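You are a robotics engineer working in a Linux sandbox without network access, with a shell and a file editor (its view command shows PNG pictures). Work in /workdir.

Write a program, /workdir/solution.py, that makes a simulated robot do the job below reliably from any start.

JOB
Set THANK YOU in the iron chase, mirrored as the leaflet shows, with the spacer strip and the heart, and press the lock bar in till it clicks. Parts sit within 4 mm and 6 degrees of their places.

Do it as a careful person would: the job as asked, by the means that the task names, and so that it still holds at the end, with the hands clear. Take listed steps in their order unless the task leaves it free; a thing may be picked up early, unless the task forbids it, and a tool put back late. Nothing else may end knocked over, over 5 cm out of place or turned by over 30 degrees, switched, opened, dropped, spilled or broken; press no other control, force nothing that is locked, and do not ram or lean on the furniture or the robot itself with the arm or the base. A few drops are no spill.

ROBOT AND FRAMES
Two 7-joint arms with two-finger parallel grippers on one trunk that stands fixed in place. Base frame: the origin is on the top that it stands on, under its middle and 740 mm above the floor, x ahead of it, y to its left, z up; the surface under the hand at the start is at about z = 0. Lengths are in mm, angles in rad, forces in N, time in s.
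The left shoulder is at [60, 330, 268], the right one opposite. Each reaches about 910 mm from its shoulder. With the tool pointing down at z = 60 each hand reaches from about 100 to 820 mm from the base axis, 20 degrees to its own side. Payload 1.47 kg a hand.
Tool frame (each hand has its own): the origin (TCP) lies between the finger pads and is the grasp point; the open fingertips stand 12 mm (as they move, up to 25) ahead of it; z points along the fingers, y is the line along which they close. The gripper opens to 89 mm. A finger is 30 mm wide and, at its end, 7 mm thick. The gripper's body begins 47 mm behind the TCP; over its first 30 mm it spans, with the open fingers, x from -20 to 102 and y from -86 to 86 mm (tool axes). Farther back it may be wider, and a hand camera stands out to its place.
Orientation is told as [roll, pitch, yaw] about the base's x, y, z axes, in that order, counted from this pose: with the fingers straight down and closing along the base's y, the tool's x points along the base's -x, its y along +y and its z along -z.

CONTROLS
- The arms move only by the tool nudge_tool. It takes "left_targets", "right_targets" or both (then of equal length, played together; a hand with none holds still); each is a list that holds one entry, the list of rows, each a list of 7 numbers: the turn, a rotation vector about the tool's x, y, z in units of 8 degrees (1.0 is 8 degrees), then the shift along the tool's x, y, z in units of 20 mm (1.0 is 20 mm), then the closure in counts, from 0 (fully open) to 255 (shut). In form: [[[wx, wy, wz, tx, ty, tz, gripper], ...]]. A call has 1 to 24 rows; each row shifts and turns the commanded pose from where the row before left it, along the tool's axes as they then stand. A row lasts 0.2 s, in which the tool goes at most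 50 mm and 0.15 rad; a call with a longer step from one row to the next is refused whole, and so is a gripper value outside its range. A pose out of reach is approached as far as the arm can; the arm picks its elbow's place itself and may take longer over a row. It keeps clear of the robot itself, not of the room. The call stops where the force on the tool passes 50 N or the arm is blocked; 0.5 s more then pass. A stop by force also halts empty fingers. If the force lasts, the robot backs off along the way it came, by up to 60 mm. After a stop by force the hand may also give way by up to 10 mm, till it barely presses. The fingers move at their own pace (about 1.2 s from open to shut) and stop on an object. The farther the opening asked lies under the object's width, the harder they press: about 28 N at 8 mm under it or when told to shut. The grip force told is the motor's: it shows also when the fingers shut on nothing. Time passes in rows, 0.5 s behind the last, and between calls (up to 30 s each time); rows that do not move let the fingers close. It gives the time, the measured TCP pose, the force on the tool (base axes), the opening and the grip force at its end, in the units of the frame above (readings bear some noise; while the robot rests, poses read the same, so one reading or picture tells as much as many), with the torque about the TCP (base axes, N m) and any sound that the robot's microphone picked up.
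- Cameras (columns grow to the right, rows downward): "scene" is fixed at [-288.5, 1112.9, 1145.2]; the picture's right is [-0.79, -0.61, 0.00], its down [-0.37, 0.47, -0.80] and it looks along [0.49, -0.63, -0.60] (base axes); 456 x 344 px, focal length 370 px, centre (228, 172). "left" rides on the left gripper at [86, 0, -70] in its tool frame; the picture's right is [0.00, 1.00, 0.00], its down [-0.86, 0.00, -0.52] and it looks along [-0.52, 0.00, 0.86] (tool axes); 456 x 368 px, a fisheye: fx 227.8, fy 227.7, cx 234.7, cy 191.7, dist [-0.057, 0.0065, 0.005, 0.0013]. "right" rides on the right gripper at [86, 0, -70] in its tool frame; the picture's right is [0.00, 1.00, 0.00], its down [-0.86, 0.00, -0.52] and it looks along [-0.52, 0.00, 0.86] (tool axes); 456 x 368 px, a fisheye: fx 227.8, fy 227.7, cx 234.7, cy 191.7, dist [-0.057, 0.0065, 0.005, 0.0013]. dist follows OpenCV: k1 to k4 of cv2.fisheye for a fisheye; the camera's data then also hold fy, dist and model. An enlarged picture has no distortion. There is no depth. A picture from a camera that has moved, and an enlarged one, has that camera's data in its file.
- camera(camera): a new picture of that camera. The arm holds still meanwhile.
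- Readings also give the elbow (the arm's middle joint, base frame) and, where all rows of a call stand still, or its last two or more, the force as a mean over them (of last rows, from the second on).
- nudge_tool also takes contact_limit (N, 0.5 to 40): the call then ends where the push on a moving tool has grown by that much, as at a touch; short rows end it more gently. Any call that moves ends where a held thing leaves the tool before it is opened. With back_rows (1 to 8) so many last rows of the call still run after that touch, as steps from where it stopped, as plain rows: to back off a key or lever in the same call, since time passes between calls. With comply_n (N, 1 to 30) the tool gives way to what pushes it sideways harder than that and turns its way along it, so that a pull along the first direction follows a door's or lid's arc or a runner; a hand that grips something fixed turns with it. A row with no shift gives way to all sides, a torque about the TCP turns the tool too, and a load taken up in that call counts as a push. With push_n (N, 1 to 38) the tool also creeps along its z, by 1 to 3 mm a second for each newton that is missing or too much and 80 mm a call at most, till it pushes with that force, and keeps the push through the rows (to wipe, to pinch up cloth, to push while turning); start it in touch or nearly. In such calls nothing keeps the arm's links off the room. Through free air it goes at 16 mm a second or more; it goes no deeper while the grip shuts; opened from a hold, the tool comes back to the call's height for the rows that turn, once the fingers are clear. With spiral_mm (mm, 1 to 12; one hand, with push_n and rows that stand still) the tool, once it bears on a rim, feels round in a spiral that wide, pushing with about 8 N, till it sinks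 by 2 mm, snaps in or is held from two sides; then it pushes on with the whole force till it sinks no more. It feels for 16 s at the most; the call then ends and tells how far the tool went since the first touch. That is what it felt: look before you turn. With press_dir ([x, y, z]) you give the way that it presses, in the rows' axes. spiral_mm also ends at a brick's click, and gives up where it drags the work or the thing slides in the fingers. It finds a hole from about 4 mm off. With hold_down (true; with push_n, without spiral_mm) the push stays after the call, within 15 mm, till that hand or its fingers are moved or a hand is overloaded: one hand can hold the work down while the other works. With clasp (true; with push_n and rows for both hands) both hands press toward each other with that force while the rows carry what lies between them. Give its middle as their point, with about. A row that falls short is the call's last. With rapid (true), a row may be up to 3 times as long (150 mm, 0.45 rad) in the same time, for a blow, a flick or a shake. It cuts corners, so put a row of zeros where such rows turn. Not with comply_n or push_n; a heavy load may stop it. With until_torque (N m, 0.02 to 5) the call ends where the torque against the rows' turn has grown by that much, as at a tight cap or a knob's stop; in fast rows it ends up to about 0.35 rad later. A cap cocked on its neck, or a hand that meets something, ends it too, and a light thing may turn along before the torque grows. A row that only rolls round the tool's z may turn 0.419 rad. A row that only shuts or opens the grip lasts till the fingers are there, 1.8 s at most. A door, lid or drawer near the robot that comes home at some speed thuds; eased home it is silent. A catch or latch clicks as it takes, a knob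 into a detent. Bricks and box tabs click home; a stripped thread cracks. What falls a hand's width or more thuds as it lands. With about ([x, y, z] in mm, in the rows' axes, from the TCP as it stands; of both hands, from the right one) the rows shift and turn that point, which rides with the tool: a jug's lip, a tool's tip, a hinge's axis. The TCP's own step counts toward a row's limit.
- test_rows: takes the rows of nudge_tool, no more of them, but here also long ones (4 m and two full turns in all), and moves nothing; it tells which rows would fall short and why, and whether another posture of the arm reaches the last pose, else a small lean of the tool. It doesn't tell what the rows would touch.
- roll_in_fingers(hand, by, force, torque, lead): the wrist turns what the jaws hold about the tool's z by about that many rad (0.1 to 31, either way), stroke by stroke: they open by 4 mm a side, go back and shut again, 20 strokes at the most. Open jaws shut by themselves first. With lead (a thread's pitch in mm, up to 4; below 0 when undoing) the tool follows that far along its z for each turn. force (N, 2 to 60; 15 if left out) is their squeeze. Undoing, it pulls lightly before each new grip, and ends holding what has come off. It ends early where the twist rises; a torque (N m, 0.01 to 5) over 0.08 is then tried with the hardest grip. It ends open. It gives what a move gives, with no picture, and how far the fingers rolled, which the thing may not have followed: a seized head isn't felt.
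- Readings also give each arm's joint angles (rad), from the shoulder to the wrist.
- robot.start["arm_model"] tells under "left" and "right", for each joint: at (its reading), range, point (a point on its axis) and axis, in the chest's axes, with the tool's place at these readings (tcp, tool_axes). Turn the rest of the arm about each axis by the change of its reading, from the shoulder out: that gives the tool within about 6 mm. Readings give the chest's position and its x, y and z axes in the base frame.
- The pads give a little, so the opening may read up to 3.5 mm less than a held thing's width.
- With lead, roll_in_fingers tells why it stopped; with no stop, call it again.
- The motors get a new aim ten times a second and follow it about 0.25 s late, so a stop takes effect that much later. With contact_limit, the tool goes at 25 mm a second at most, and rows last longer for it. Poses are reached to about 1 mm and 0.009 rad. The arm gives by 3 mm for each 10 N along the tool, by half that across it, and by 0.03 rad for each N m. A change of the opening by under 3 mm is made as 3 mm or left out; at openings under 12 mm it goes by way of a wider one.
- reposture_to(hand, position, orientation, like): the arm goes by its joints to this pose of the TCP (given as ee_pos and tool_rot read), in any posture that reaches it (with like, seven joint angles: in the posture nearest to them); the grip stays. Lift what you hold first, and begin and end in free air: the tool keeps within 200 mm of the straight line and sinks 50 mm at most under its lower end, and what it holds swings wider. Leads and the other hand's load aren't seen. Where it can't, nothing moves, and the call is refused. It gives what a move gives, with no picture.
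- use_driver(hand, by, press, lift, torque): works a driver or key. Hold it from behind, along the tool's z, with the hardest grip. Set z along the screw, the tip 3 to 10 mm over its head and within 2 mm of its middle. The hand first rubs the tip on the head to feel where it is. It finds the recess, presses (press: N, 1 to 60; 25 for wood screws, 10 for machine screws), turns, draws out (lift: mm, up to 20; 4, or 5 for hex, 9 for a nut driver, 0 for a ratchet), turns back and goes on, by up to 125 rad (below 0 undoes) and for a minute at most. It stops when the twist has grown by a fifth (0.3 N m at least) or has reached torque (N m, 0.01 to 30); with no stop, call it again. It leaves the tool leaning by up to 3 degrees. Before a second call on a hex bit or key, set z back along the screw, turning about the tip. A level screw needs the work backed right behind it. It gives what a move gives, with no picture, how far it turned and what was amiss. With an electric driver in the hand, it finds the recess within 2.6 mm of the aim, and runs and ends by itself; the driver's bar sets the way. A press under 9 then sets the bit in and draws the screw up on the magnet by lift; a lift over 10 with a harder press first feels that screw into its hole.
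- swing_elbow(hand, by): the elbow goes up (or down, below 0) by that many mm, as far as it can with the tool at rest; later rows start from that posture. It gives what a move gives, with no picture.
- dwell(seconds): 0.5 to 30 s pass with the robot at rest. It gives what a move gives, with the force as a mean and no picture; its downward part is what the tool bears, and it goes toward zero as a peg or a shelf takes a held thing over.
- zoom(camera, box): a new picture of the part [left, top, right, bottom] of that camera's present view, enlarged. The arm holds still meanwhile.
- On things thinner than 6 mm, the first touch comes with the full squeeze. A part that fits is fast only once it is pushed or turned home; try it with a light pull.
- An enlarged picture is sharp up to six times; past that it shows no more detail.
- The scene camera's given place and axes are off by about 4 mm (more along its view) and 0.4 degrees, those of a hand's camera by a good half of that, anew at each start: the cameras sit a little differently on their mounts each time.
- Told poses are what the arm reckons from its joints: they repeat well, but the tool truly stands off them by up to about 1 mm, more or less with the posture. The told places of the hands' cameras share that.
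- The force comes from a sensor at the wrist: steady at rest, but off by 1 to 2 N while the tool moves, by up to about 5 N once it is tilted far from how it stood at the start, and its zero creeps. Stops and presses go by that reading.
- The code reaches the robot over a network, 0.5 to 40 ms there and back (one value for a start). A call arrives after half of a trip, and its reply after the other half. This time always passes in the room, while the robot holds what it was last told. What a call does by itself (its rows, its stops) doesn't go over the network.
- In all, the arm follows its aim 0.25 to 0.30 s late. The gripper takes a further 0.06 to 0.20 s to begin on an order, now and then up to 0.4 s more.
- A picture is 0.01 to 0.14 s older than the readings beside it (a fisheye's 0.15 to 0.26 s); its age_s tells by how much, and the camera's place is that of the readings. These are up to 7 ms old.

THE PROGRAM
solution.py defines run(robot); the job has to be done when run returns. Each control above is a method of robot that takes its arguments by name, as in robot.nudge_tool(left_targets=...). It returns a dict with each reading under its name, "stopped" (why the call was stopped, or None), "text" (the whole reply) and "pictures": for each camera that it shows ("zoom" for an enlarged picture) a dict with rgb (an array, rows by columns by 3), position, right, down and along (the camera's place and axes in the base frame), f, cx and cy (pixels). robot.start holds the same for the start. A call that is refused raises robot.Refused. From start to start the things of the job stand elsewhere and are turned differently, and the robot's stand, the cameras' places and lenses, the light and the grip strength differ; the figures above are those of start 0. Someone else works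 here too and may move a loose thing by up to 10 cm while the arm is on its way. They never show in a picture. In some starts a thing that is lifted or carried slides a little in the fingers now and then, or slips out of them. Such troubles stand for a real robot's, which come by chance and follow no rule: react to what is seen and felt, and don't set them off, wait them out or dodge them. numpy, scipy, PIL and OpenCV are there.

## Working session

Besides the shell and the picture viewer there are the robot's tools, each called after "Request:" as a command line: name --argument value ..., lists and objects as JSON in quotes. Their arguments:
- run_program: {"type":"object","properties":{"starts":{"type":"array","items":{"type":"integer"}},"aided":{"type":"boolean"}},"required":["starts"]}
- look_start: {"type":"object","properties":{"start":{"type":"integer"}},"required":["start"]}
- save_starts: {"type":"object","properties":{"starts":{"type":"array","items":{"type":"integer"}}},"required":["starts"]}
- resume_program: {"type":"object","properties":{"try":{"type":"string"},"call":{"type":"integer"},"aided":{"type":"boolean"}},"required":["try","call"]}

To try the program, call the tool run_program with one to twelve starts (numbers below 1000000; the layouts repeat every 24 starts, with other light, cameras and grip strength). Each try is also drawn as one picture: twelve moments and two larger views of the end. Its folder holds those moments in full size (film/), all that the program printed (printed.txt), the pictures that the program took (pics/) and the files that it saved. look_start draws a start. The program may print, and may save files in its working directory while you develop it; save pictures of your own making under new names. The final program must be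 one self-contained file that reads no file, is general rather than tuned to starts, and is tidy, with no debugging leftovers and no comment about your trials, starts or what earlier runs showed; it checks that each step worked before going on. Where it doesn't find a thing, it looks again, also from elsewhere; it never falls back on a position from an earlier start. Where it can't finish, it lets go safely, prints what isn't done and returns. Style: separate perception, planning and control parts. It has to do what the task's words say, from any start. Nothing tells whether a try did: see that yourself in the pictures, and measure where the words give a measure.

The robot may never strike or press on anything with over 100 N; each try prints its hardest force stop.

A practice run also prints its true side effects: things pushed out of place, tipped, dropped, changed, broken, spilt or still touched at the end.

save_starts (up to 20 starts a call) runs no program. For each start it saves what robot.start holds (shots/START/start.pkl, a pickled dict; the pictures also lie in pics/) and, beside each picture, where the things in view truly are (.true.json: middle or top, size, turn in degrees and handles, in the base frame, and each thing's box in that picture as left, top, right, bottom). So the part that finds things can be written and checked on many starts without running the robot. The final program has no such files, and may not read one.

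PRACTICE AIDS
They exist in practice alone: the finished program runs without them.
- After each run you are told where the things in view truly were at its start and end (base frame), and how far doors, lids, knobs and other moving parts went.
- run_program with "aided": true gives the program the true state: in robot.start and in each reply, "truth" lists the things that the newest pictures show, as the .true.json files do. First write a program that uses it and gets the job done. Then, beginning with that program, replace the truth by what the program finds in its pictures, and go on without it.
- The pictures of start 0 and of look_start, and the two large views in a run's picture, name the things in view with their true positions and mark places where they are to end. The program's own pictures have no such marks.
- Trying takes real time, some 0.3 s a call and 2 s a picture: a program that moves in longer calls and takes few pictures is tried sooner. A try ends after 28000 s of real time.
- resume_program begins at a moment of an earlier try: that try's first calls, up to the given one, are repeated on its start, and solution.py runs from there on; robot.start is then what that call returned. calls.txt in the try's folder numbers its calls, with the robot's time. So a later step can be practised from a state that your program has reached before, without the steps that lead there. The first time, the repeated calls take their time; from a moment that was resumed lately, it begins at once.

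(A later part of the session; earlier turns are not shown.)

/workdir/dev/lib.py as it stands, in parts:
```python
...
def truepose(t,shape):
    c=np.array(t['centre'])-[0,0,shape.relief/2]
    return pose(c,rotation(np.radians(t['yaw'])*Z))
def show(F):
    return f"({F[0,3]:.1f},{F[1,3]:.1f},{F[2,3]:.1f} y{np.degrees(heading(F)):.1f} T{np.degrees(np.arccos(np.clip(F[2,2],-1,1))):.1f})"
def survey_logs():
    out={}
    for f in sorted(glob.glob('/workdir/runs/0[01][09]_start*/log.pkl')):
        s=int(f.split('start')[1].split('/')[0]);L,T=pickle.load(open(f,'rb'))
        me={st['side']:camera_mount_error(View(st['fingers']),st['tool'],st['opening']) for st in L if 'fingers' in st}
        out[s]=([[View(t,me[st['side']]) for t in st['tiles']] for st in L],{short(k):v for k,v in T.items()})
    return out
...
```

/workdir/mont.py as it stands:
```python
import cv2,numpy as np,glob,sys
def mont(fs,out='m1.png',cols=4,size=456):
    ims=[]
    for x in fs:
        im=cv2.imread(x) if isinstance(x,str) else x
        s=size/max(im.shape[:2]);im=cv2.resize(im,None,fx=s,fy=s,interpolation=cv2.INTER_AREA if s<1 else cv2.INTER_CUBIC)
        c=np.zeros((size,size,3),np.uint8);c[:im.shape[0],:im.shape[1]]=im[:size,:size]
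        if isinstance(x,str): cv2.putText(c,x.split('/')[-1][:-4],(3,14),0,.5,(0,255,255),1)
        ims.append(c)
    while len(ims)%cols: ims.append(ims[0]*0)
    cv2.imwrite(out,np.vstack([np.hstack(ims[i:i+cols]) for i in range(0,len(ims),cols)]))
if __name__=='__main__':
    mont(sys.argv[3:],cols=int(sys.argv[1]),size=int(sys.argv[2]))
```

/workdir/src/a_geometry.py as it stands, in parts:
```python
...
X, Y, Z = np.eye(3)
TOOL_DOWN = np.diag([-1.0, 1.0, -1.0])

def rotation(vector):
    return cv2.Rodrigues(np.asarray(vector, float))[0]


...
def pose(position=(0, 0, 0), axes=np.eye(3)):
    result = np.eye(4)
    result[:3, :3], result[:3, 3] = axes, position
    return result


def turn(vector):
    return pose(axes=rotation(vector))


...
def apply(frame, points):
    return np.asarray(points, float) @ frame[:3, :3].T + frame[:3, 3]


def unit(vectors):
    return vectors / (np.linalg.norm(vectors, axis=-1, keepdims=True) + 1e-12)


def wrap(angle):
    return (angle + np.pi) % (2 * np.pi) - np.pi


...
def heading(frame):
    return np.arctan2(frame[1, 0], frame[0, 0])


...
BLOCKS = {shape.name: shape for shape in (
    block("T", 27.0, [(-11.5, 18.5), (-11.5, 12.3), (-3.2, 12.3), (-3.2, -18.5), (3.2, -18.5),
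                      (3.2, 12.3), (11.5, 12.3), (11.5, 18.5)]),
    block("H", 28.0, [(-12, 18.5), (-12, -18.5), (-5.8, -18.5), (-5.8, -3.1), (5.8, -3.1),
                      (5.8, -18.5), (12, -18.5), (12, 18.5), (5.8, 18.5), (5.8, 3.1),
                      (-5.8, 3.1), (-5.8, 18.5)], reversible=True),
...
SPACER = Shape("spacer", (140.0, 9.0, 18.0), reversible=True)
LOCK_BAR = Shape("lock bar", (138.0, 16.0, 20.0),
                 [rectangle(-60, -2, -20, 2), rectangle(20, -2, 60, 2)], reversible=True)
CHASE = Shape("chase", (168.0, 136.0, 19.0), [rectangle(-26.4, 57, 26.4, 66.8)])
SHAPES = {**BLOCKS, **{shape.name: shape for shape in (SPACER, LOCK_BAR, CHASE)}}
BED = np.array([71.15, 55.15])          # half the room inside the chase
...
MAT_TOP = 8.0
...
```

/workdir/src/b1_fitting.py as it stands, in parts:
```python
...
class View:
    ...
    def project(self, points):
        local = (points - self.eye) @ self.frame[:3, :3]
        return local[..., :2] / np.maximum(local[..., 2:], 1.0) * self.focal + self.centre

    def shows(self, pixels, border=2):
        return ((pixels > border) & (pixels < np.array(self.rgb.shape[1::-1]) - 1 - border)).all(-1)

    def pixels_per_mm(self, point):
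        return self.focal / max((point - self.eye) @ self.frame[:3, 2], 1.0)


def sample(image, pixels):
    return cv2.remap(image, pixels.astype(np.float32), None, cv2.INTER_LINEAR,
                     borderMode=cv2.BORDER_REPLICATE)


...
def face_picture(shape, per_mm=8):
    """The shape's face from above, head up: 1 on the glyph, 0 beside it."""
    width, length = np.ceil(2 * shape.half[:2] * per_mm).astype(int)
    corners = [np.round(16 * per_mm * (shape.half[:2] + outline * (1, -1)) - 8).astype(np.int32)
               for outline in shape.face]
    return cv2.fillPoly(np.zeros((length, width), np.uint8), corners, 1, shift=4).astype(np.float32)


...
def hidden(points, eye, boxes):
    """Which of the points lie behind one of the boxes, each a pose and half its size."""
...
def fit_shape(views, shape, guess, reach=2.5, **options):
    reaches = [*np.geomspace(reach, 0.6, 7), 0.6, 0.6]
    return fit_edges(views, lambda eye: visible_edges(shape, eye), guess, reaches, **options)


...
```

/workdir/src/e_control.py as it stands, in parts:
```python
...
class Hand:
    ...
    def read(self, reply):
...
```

View /workdir/m1.png

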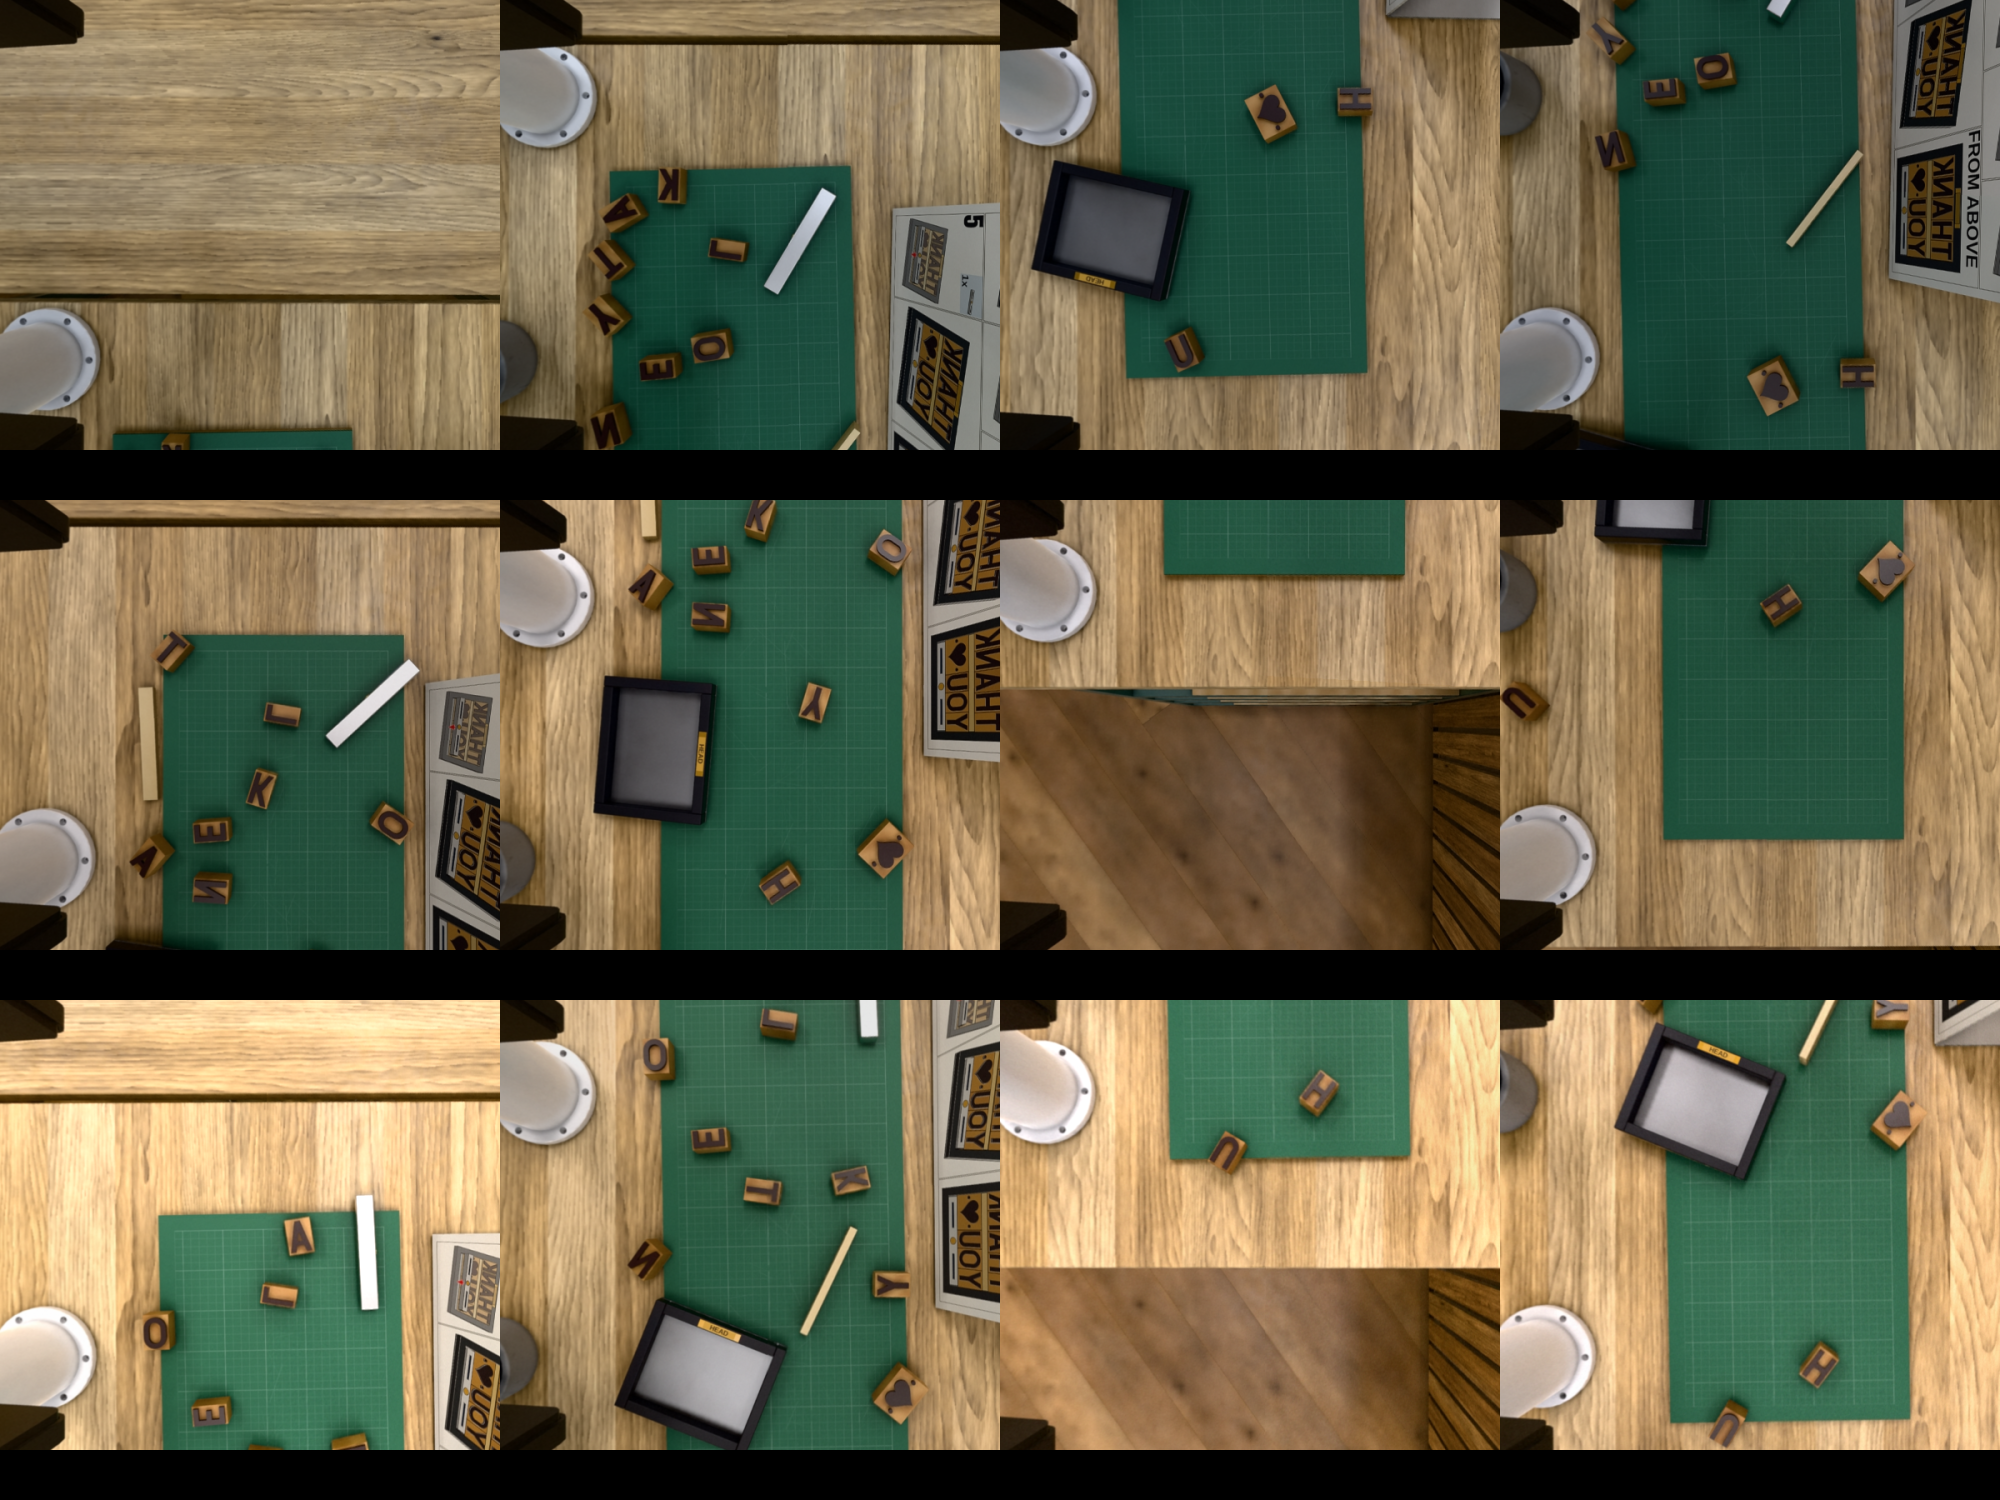

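```bash
cd /workdir; cat > src/b2_search.py <<'E'


class TopView:
    """Pictures taken from one place, laid side by side as a plan of the level `height`.

    Columns run along the base's x and rows against its y, so nothing is mirrored.
    """
    MM = 1.5

    def __init__(self, views, low, high, height=26.0, boxes=()):
        self.views, self.height, self.boxes = views, height, boxes
        self.eye = views[0].eye
        self.origin = np.array([low[0], high[1]], float)
        columns, rows = ((np.array(high) - low) / self.MM).astype(int)
        self.grid = self.place(np.stack(np.meshgrid(np.arange(columns), np.arange(rows)), -1))
        self.rgb = np.zeros((rows, columns, 3), np.float32)
        self.valid = np.zeros((rows, columns), bool)
        for view in views:
            pixels = view.project(self.grid)
            shown = view.shows(pixels)
            blur = 0.35 * self.MM * view.pixels_per_mm(self.grid[rows // 2, columns // 2])
            rgb = sample(cv2.GaussianBlur(view.rgb, (0, 0), np.clip(blur, 0.4, 4)), pixels)
            both = shown & self.valid
            if both.sum() > 100:
                rgb *= np.median((self.rgb[both] + 2) / (rgb[both] + 2), axis=0)
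            self.rgb[shown & ~both] = rgb[shown & ~both]
            self.valid |= shown
        self.valid &= ~hidden(self.grid.reshape(-1, 3), self.eye, boxes).reshape(rows, columns)
        self.tones = np.sqrt(self.rgb + 4)

    def place(self, pixels, height=None):
        """Where a thing at the given height is, if it shows at these pixels."""
        flat = self.origin + np.asarray(pixels) * (self.MM, -self.MM)
        points = np.concatenate([flat, np.full(flat[..., :1].shape, self.height)], -1)
        if height is None:
            return points
        return self.eye + (points - self.eye) * (height - self.eye[2]) / (self.height - self.eye[2])

    def pixel(self, points):
        points = self.eye + (points - self.eye) * ((self.height - self.eye[2])
                                                   / (points[..., 2:] - self.eye[2]))
        return (points[..., :2] - self.origin) / (self.MM, -self.MM)

    def footprint(self, frame, half):
        """The pixels that a box covers."""
        hull = cv2.convexHull(np.round(self.pixel(apply(frame, CORNERS * half))).astype(np.int32))
        return cv2.fillConvexPoly(np.zeros(self.valid.shape, np.uint8), hull, 1) > 0

    def green(self):
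        red, green, _ = cv2.split(self.rgb)
        return self.valid & (green > 1.25 * red + 4)


def kernel(width, height):
    return np.ones((int(height / TopView.MM) | 1, int(width / TopView.MM) | 1), np.uint8)


def morph(mask, operation, width, height):
    return cv2.morphologyEx(mask.astype(np.uint8), operation, kernel(width, height),
                            borderType=cv2.BORDER_CONSTANT, borderValue=0) > 0


def find_mat(tops):
    """The mat as a pose and half its size, or None."""
    points = np.vstack([top.place(np.argwhere(morph(top.green(), cv2.MORPH_OPEN, 30, 30))[:, ::-1],
                                  MAT_TOP)[:, :2] for top in tops])
    if len(points) < 1000:
        return None
    cells = np.round((points - points.min(0)) / 10).astype(int)
    coarse = np.zeros(cells.max(0) + 1, np.uint8)
    coarse[tuple(cells.T)] = 1
    _, labels, stats, _ = cv2.connectedComponentsWithStats(coarse)
    areas = stats[labels[tuple(cells.T)], cv2.CC_STAT_AREA]
    middle, size, angle = cv2.minAreaRect(points[areas > 0.2 * areas.max()].astype(np.float32))
    return (pose((*middle, MAT_TOP / 2), rotation(np.radians(angle) * Z)),
            np.array([*size, MAT_TOP]) / 2)


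def find_leaflet(tops):
    """The foot of the standing leaflet, a long strip of bare paper: its x and its two ends."""
    strips = []
    for top in tops:
        bright = top.rgb.max(2)
        paper = top.valid & (top.rgb.min(2) > 0.76 * bright) & (bright > 45)
        strip = morph(morph(paper, cv2.MORPH_CLOSE, 0, 6), cv2.MORPH_OPEN, 0, 160)
        strips.append(top.place(np.argwhere(strip)[:, ::-1], 0.0))
    points = np.vstack(strips)
    points = points[points[:, 0] > 250]
    if len(points) > 100:
        foot = points[points[:, 0] < points[:, 0].min() + 16]
        return foot[:, 0].min(), foot[:, 1].min(), foot[:, 1].max()


def scan(top, image, rate, count):
    """The best places for a pattern at any turn: (value, pixel, heading), best first.

    `rate` gives the value at each pixel of an image in which the pattern runs along the rows.
    """
    side = int(np.hypot(*image.shape))
    middle = np.array(image.shape[::-1]) / 2
    found = []
    for degrees in range(0, 180, 3):
        warp = cv2.getRotationMatrix2D(middle, -degrees, 1)
        warp[:, 2] += side / 2 - middle
        values = rate(cv2.warpAffine(image, warp, (side, side), borderMode=cv2.BORDER_REPLICATE),
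                      cv2.warpAffine(top.valid.astype(np.float32), warp, (side, side)))
        for _ in range(2):
            _, value, _, at = cv2.minMaxLoc(values)
            cv2.circle(values, at, 20, -1e3, -1)
            found.append((value, cv2.invertAffineTransform(warp) @ (*at, 1), np.radians(degrees)))
    best = []
    for value, at, angle in sorted(found, key=lambda entry: -entry[0]):
        if all(np.linalg.norm(at - other) > 14 or abs(np.sin(angle - turned)) > 0.3
               for _, other, turned in best):
            best.append((value, at, angle))
    return best[:count]


def shifted(image, right, down):
    """The image as seen from that many mm farther right and down."""
    return np.roll(image, (-round(down / TopView.MM), -round(right / TopView.MM)), (0, 1))


def mean(image, width, height):
    return cv2.blur(image, kernel(width, height).shape[::-1])


def scan_bright_rectangles(top, image, length, width, count):
    def rate(turned, valid):
        sides = []
        for right, down, span in ((0, 1, (length * 0.9, 0)), (1, 0, (0, width * 0.8))):
            slope = cv2.Sobel(turned, -1, right, down, scale=0.25) * (mean(valid, 4, 4) > 0.9)
            slope = mean(np.tanh(slope / 1.2), *span)
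            slack = kernel(9 * right, 4.5 * down)
            x, y = right * length / 2, down * width / 2
            sides.append(np.minimum(shifted(cv2.dilate(slope, slack), -x, -y),
                                    shifted(cv2.dilate(-slope, slack), x, y)))
        return sides[0] + 0.6 * sides[1]
    return scan(top, image, rate, count)


def colours(views, frame, points):
    """The colours at some of a part's points, from the picture that shows most of them."""
    pixels = [view.project(apply(frame, points)) for view in views]
    best = np.argmax([view.shows(at).sum() for view, at in zip(views, pixels)])
    return sample(views[best].rgb, pixels[best][None])[0]


def best_fit(views, shape, guesses, reach, boxes=(), **options):
    fits = [fit_shape(views, shape, guess, reach, boxes=boxes, **options) for guess in guesses]
    return max(fits, key=lambda fit: fit.score)


def find_chase(top):
    """Looks for the dark rim, and takes the end with the brass label for the head."""
    def rate(turned, valid):
        x, y = (CHASE.half[:2] + BED) / 2
        long, short = mean(turned * valid, 2 * x, 10), mean(turned * valid, 10, 2 * y)
        walls = [shifted(long, 0, y), shifted(long, 0, -y), shifted(short, x, 0),
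                 shifted(short, -x, 0)]
        return sum(walls) + 2 * np.min(walls, 0)
    valley = cv2.morphologyEx(top.tones[..., 1], cv2.MORPH_BLACKHAT, kernel(36, 36))
    fits = []
    for _, at, angle in scan(top, np.tanh(valley / 2.5), rate, 2):
        guess = pose(top.place(at, MAT_TOP + CHASE.size[2]) - CHASE.half[2] * Z, rotation(angle * Z))
        label = [(x, 62.0, CHASE.half[2]) for x in range(-22, 23, 4)]
        guess = max((guess, guess @ turn(np.pi * Z)),
                    key=lambda frame: (colours(top.views, frame, label) @ (1, 0, -1)).mean())
        away = unit((guess[:3, 3] - top.eye) * (1, 1, 0))
        fits.append(best_fit(top.views, CHASE, [pose(k * away) @ guess for k in (0, 3, 6)], 5.0,
                             top.boxes, slack=(10, 10, 4, 0.08, 0.08, 0.3)))
    return max(fits, key=lambda fit: fit.score)


def has_colour_of(shape, views, frame):
    """Whether the upper side looks like plain steel (lock bar) or plain pale wood (spacer)."""
    up = np.argmax(abs(frame[2, :3]))
    points = np.outer(np.linspace(-60, 60, 25), X)
    points[:, up] = shape.half[up] * np.sign(frame[2, up])
    points[:, 3 - up] = 0.45 * shape.half[3 - up] * (-1.0) ** np.arange(25)
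    rgb = colours(views, frame, points) + 1
    blue, green = np.median(rgb[:, 2] / rgb[:, 0]), np.median(rgb[:, 1] / rgb[:, 0])
    rough = np.median(abs(np.diff(np.log(rgb[:, 1]))))
    if shape is LOCK_BAR:
        return blue > 0.82 and green < 1.25 and rough < 0.06
    return 0.4 < blue < 0.88 and 0.76 < green < 1.06 and rough < 0.035


def find_strip(top, shape):
    """The best fit for the spacer or the lock bar, upright or on its side."""
    fits = [Fit(np.eye(4), 0.0)]
    image = top.tones[..., 2] if shape is LOCK_BAR else top.tones.mean(2)
    for roll, (width, height) in ((0.0, shape.size[1:]), (np.pi / 2, shape.size[:0:-1])):
        for _, at, angle in scan_bright_rectangles(top, image, shape.size[0], width, 3):
            guesses = [pose(top.place(at, ground + height) - height / 2 * Z, rotation(angle * Z))
                       @ turn(slope * Y) @ turn(roll * X)
                       for ground, slope in ((MAT_TOP, 0), (0, 0), (MAT_TOP, 0.1), (MAT_TOP, -0.1))]
            fit = best_fit(top.views, shape, guesses, 3.5, top.boxes,
                           slack=(10, 3, 3, 0.1, 0.1, 0.1))
            if fit.count > 50 and has_colour_of(shape, top.views, fit.frame):
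                fits.append(fit)
    return max(fits, key=lambda fit: fit.score)


PATCH = 2.0 * np.stack(np.meshgrid(np.arange(-21, 22), np.arange(21, -22, -1), [0]), -1)[:, :, 0]


@cache
def face_patterns():
    """Every block's face at every turn, on a 2 mm grid: its key, its pattern and its area."""
    keys, patterns, areas = [], [], []
    for shape in BLOCKS.values():
        blurred = cv2.GaussianBlur(face_picture(shape), (0, 0), 8)
        for angle in np.radians(np.arange(0, 180 if shape.reversible else 360, 12)):
            local = PATCH[7:-7, 7:-7] @ rotation(angle * Z)
            area = (abs(local[..., :2]) < shape.half[:2]).all(-1).ravel()
            pattern = -sample(blurred, 8 * (shape.half[:2] + local[..., :2] * (1, -1))).ravel()
            keys.append((shape, angle))
            patterns.append(unit((pattern - pattern[area].mean()) * area))
            areas.append(area)
    return keys, np.array(patterns, np.float32), np.array(areas, np.float32)


def identify_block(views, spot, boxes=()):
    """Which block's face, level or tilted, shows near the spot: (shape, fit) or None."""
    view = max(views, key=lambda view: view.shows(view.project(spot + PATCH[::3, ::3])).sum())
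    feature = cv2.GaussianBlur(view.tones @ np.float32([1, 0, -0.4]), (0, 0),
                               np.clip(0.7 * view.pixels_per_mm(spot), 0.3, 6))
    keys, patterns, areas = face_patterns()
    matches = []
    for tilt in [0 * X] + [0.38 * rotation(k * np.pi / 4 * Z) @ X for k in range(8)]:
        plane = pose(spot, rotation(tilt))
        patch = sample(feature, view.project(apply(plane, PATCH)))
        windows = np.lib.stride_tricks.sliding_window_view(patch - patch.mean(), (29, 29))
        windows = windows.reshape(-1, 29 * 29).T
        spread = areas @ windows ** 2 - (areas @ windows) ** 2 / areas.sum(1, keepdims=True)
        likeness = patterns @ windows / np.sqrt(spread + 0.1 * areas.sum(1, keepdims=True))
        for k in np.argsort(-likeness.max(1))[:3]:
            (shape, angle), (row, column) = keys[k], divmod(likeness[k].argmax(), 15)
            depth = (shape.half[2] + shape.relief / 2) * Z
            matches.append((likeness[k].max(), shape,
                            plane @ pose(PATCH[row + 14, column + 14] - depth, rotation(angle * Z))))
    matches.sort(key=lambda match: -match[0])
    fits = [(likeness, shape, fit_shape(views, shape, guess, 3.0, boxes=boxes,
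                                        slack=(6, 6, 6, 0.3, 0.3, 0.3)))
            for likeness, shape, guess in matches[:5] if likeness > 0.5]
    if fits:
        return max(fits, key=lambda entry: entry[0] + 2 * entry[2].score)[1:]


def find_blocks(top, skip):
    """The blocks that lie face up, outside the pixels to skip: a list of (shape, fit)."""
    red, usable = top.tones[..., 0], morph(top.valid & ~skip, cv2.MORPH_ERODE, 4, 4)
    slope = np.hypot(cv2.Sobel(red, -1, 1, 0), cv2.Sobel(red, -1, 0, 1)) / 4
    stroke = cv2.morphologyEx(red, cv2.MORPH_BLACKHAT, kernel(40, 40)) * ~top.green()
    busy = cv2.GaussianBlur(usable * (np.clip(slope - 0.6, 0, 1) + np.clip(stroke - 1.5, 0, 1)),
                            (0, 0), 9 / top.MM)
    found = []
    for _ in range(20):
        _, value, _, at = cv2.minMaxLoc(busy)
        if value < 0.4:
            break
        cv2.circle(busy, at, int(24 / top.MM), 0, -1)
        match = identify_block(top.views, top.place(at, 28.0), top.boxes)
        if match and match[1].score > 0.55:
            found.append(match)
            busy[top.footprint(match[1].frame, match[0].half + 3)] = 0
    return found
E
sed -i 's/^TOOL_DOWN = np.diag(\[-1.0, 1.0, -1.0\])/&\nCORNERS = np.array([(x, y, z) for x in (-1, 1) for y in (-1, 1) for z in (-1, 1)], float)/' src/a_geometry.py
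cat > dev/t4.py <<'E'
exec(open('dev/lib.py').read())
D=survey_logs()
for s in ([int(a) for a in sys.argv[1:]] or D):
  t0=time.time();T=D[s][1]
  tops=[TopView(vs,(10,vs[0].eye[1]-270),(620,vs[0].eye[1]+270)) for vs in D[s][0]]
  mat=find_mat(tops);lf=find_leaflet(tops)
  print('---',s,show(mat[0]),mat[1],T['green work mat']['centre'],np.round(lf) if lf else None,round(time.time()-t0,1))
  out={}
  for top in tops:
    if lf: top.valid&=~((top.place(np.stack(np.meshgrid(*[np.arange(n) for n in top.valid.shape[::-1]]),-1),0.)[...,0]>lf[0]-3)&(abs(top.grid[...,1]-(lf[1]+lf[2])/2)<(lf[2]-lf[1])/2+40))
    t1=time.time();c=find_chase(top);r=[(CHASE,c)];t2=time.time()
    r+=[(sh,find_strip(top,sh)) for sh in (SPACER,LOCK_BAR)];t3=time.time()
    r+=find_blocks(top,top.footprint(c.frame,CHASE.half) if c.score>.5 else np.zeros_like(top.valid))
    for sh,f in r: out.setdefault(sh.name,[]).append(f)
  print('times',round(t2-t1,1),round(t3-t2,1),round(time.time()-t3,1))
  line=[]
  for n,sh in SHAPES.items():
    G=truepose(T[n],sh);o=[]
    for f in sorted(out.get(n,[]),key=lambda f:-f.score):
        if f.score==0: continue
        d=np.linalg.norm((f.frame-G)[:2,3]);a=np.degrees(wrap((heading(f.frame)-heading(G))*(1+sh.reversible))/(1+sh.reversible))
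        ok=d<6 and abs(a)<8
        if n in('spacer','lock bar') and (abs(f.frame[2,2])<.7)!=(T[n]['tilt']>45): o.append('roll')
        o.append(f"{f.score:.2f}"+('' if ok else f'!({d:.0f},{a:.0f})'))
    line.append(n+':'+' '.join(o))
  print(' | '.join(line))
E
time python3 dev/t4.py
```

```text
--- 6 (301.8,-222.4,4.0 y1.3 T0.0) [152.37 458.88   4.  ] [303.0, -220.0, 4.0] [ 492. -232.  188.] 0.5
times 0.9 3.9 4.5
T:0.84 | H:0.89 0.76 | A:0.87 | N:0.82 0.81 | K:0.75 | Y:0.80 0.80 | O:0.89 0.85 | U:0.83 | heart:0.95 0.89 | L: | E:0.86 | spacer:0.79 | lock bar:0.90 | chase:0.69 0.48!(855,-76) 0.47!(868,102) 0.24!(501,-32)
--- 25 (308.6,199.8,4.0 y90.0 T0.0) [459.19 150.61   4.  ] [310.0, 200.0, 4.0] [489. 180. 606.] 0.4
times 0.8 3.5 3.6
T:0.78 0.58!(1445,14) 0.55!(1161,-167) | H:0.67 | A:0.72 0.63 | N:0.68 0.62 | K: | Y:0.87 | O:0.58 | U:0.79 | heart:0.86 0.80 | L:0.56 | E:0.75 0.71 | spacer:0.63 | lock bar:0.71 0.25!(452,69) | chase:0.82 0.35!(133,7) 0.29!(460,-103) 0.20!(562,16)
--- 26 (357.1,150.3,4.0 y0.0 T0.0) [150.59 457.18   4.  ] [360.0, 150.0, 4.0] [536. 127. 549.] 0.4
times 0.8 3.4 4.3
T:0.83 | H:0.81 0.78 | A:0.87 0.80 | N:0.81 0.78 | K:0.91 | Y:0.95 | O:0.82!(6,1) 0.80 | U:0.84 | heart:0.91 0.83 | L: | E:0.80 0.78 | spacer:0.88 | lock bar:0.96 | chase:0.65!(5,179) 0.55!(541,5) 0.53!(579,-175) 0.40!(153,-175)
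--- 27 (360.2,49.2,4.0 y0.9 T0.0) [149.86 459.39   4.  ] [361.0, 49.0, 4.0] [549.  59. 483.] 0.4
times 0.6 3.8 3.8
T:0.82 0.59!(838,159) 0.57!(977,-37) | H:0.71 0.66 | A:0.83 | N:0.77 | K:0.72 | Y:0.71 0.68 | O:0.88 0.84 | U:0.80 0.77 | heart:0.87 0.86 | L:0.80 0.58!(1211,136) | E:0.77 | spacer:0.75!(518,26) roll 0.70!(585,30) 0.60!(7,1) | lock bar:0.91 0.24!(881,-21) | chase:0.74!(1,-180) 0.66!(1,-179) 0.41!(620,112) 0.25!(407,115)
--- 28 (355.1,67.6,4.0 y0.4 T0.0) [150.64 459.     4.  ] [356.0, 67.0, 4.0] [251.   6. 181.] 0.4
times 0.6 3.9 3.8
T:0.80 0.56!(980,-80) 0.56!(899,-67) | H:0.90 | A:0.87 0.82 | N:0.87 | K: | Y:0.82 | O: | U:0.83 | heart:0.88 | L:0.65!(1227,135) 0.58!(1159,-37) | E:0.58!(304,84) | spacer: | lock bar:0.88 | chase:0.36!(564,-89) 0.28!(396,27) 0.27!(376,-8) 0.23!(163,-88)
--- 29 (359.4,149.4,4.0 y90.0 T0.0) [458.34 149.89   4.  ] [360.0, 150.0, 4.0] [540. 130. 551.] 0.5
times 0.7 3.6 3.9
T:0.88 0.81 | H:0.82 0.76 | A:0.90 | N:0.77 | K:0.91 0.82 | Y:0.87 0.76 | O:0.69 | U:0.75 0.71 | heart:0.90 0.87 | L: | E:0.81 | spacer:0.93 0.64!(566,22) | lock bar:0.84!(8,0) roll 0.14!(552,5) | chase:0.83 0.81 0.52!(710,15) 0.41!(393,15)
--- 31 (307.9,-0.4,4.0 y0.0 T0.0) [149.93 458.22   4.  ] [310.0, 0.0, 4.0] [484. -36. 398.] 0.4
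times 0.6 3.0 3.1
T:0.75 0.59!(854,-169) 0.58!(828,10) | H:0.78 | A:0.87 | N:0.80 | K:0.81 | Y:0.81 0.80 | O:0.85 0.80 | U:0.88 | heart:0.90 0.80 | L:0.77 0.59!(459,105) 0.56!(662,-64) | E:0.76 | spacer:0.88 0.70 0.63!(972,-77) | lock bar:0.76 | chase:0.84 0.70!(11,-180) 0.44!(530,-93) 0.32!(578,88)
--- 32 (360.2,49.5,4.0 y90.0 T0.0) [457.18 150.56   4.  ] [360.0, 50.0, 4.0] [552. 136. 447.] 0.4
times 0.5 3.0 2.8
T: | H:0.76 0.76 | A:0.72 0.65 | N:0.72!(8,-1) | K:0.72 | Y:0.70 0.69 | O:0.73!(9,1) 0.66 | U:0.80 | heart:0.86 0.75 | L:0.56!(1212,137) | E:0.70 | spacer:0.63!(680,38) 0.36!(25,1) | lock bar:0.55 0.17!(474,-28) 0.16!(473,-26) | chase:0.68!(10,0) 0.66!(4,179) 0.42!(552,-97) 0.34!(505,-98)
--- 33 (307.9,199.7,4.0 y0.0 T0.0) [149.85 458.93   4.  ] [310.0, 200.0, 4.0] [494. 220. 655.] 0.4
times 0.4 3.8 3.9
T:0.88 0.81 | H:0.75 0.71 | A:0.85 | N:0.81 0.80 | K:0.91 0.70 | Y:0.93 | O:0.86 | U:0.80 | heart:0.89 0.82 | L:0.76 0.56!(1029,-149) | E:0.86 0.83 | spacer:0.85 0.79 | lock bar:0.73 | chase:0.82 0.49!(6,179) 0.33!(743,-169) 0.26!(320,78)
--- 34 (348.5,36.7,4.0 y0.0 T0.0) [151.41 459.     4.  ] [351.0, 36.0, 4.0] [533.  81. 504.] 0.4
times 0.8 3.5 3.6
T:0.94 0.84 0.55!(928,-35) | H:0.85 0.83 | A:0.82 | N:0.90 0.87 | K:0.91 0.85 | Y:0.93 0.83 | O:0.64 | U:0.91 0.81 | heart:0.85 0.81 | L:0.85 0.66!(1196,137) 0.58!(983,179) | E:0.83 | spacer:0.94 0.38!(552,77) | lock bar:0.73!(24,-0) | chase:0.81 0.65!(16,179) 0.46!(541,-98) 0.28!(518,52)
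--- 35 (307.2,49.7,4.0 y90.0 T0.0) [459.25 150.56   4.  ] [310.0, 50.0, 4.0] [486.  25. 449.] 0.4
times 0.5 3.5 4.7
T:0.82 0.78 0.58!(559,93) | H:0.76 | A:0.87 | N:0.74 | K:0.88 0.87 | Y:0.95 0.83 | O:0.85 0.77 | U:0.87 0.83 | heart:0.87 0.83 | L:0.78 | E:0.83 | spacer:0.80 | lock bar:0.87 0.40!(511,40) 0.13!(507,53) | chase:0.72!(1,179) 0.51!(587,-160) 0.50!(16,-1) 0.31!(499,-69)
--- 36 (351.8,149.1,4.0 y89.6 T0.0) [459.49 150.06   4.  ] [354.0, 149.0, 4.0] [536. 130. 552.] 0.5
times 0.5 3.2 3.3
T:0.90 0.85 | H:0.85 0.76 | A:0.85 0.77 | N:0.84 | K:0.89 0.75 | Y:0.89 0.86 | O:0.86 | U:0.87 | heart:0.94 0.88 | L:0.59!(162,17) 0.56!(398,113) | E:0.84 | spacer:0.76 0.75 | lock bar:0.77 | chase:0.87 0.53!(601,-12) 0.47!(497,168) 0.33!(140,-93)
--- 37 (299.3,-197.6,4.0 y88.9 T0.0) [458.08 150.81   4.  ] [300.0, -198.0, 4.0] [ 489. -142.  284.] 0.4
times 0.6 4.3 4.4
T:0.87 0.82 0.78 | H:0.92 0.78!(8,-3) | A:0.84 | N:0.76 | K:0.86 0.75 | Y:0.96 0.84 | O:0.87 | U:0.87 0.77 | heart:0.92 | L: | E:0.82 | spacer:0.67 roll 0.60!(405,-65) 0.48!(417,-64) | lock bar:0.84 0.71!(7,2) | chase:0.78 0.55!(846,-88) 0.47!(809,-90) 0.25!(513,33)
real	7m6.152s
user	8m39.312s
sys	0m16.567s
```

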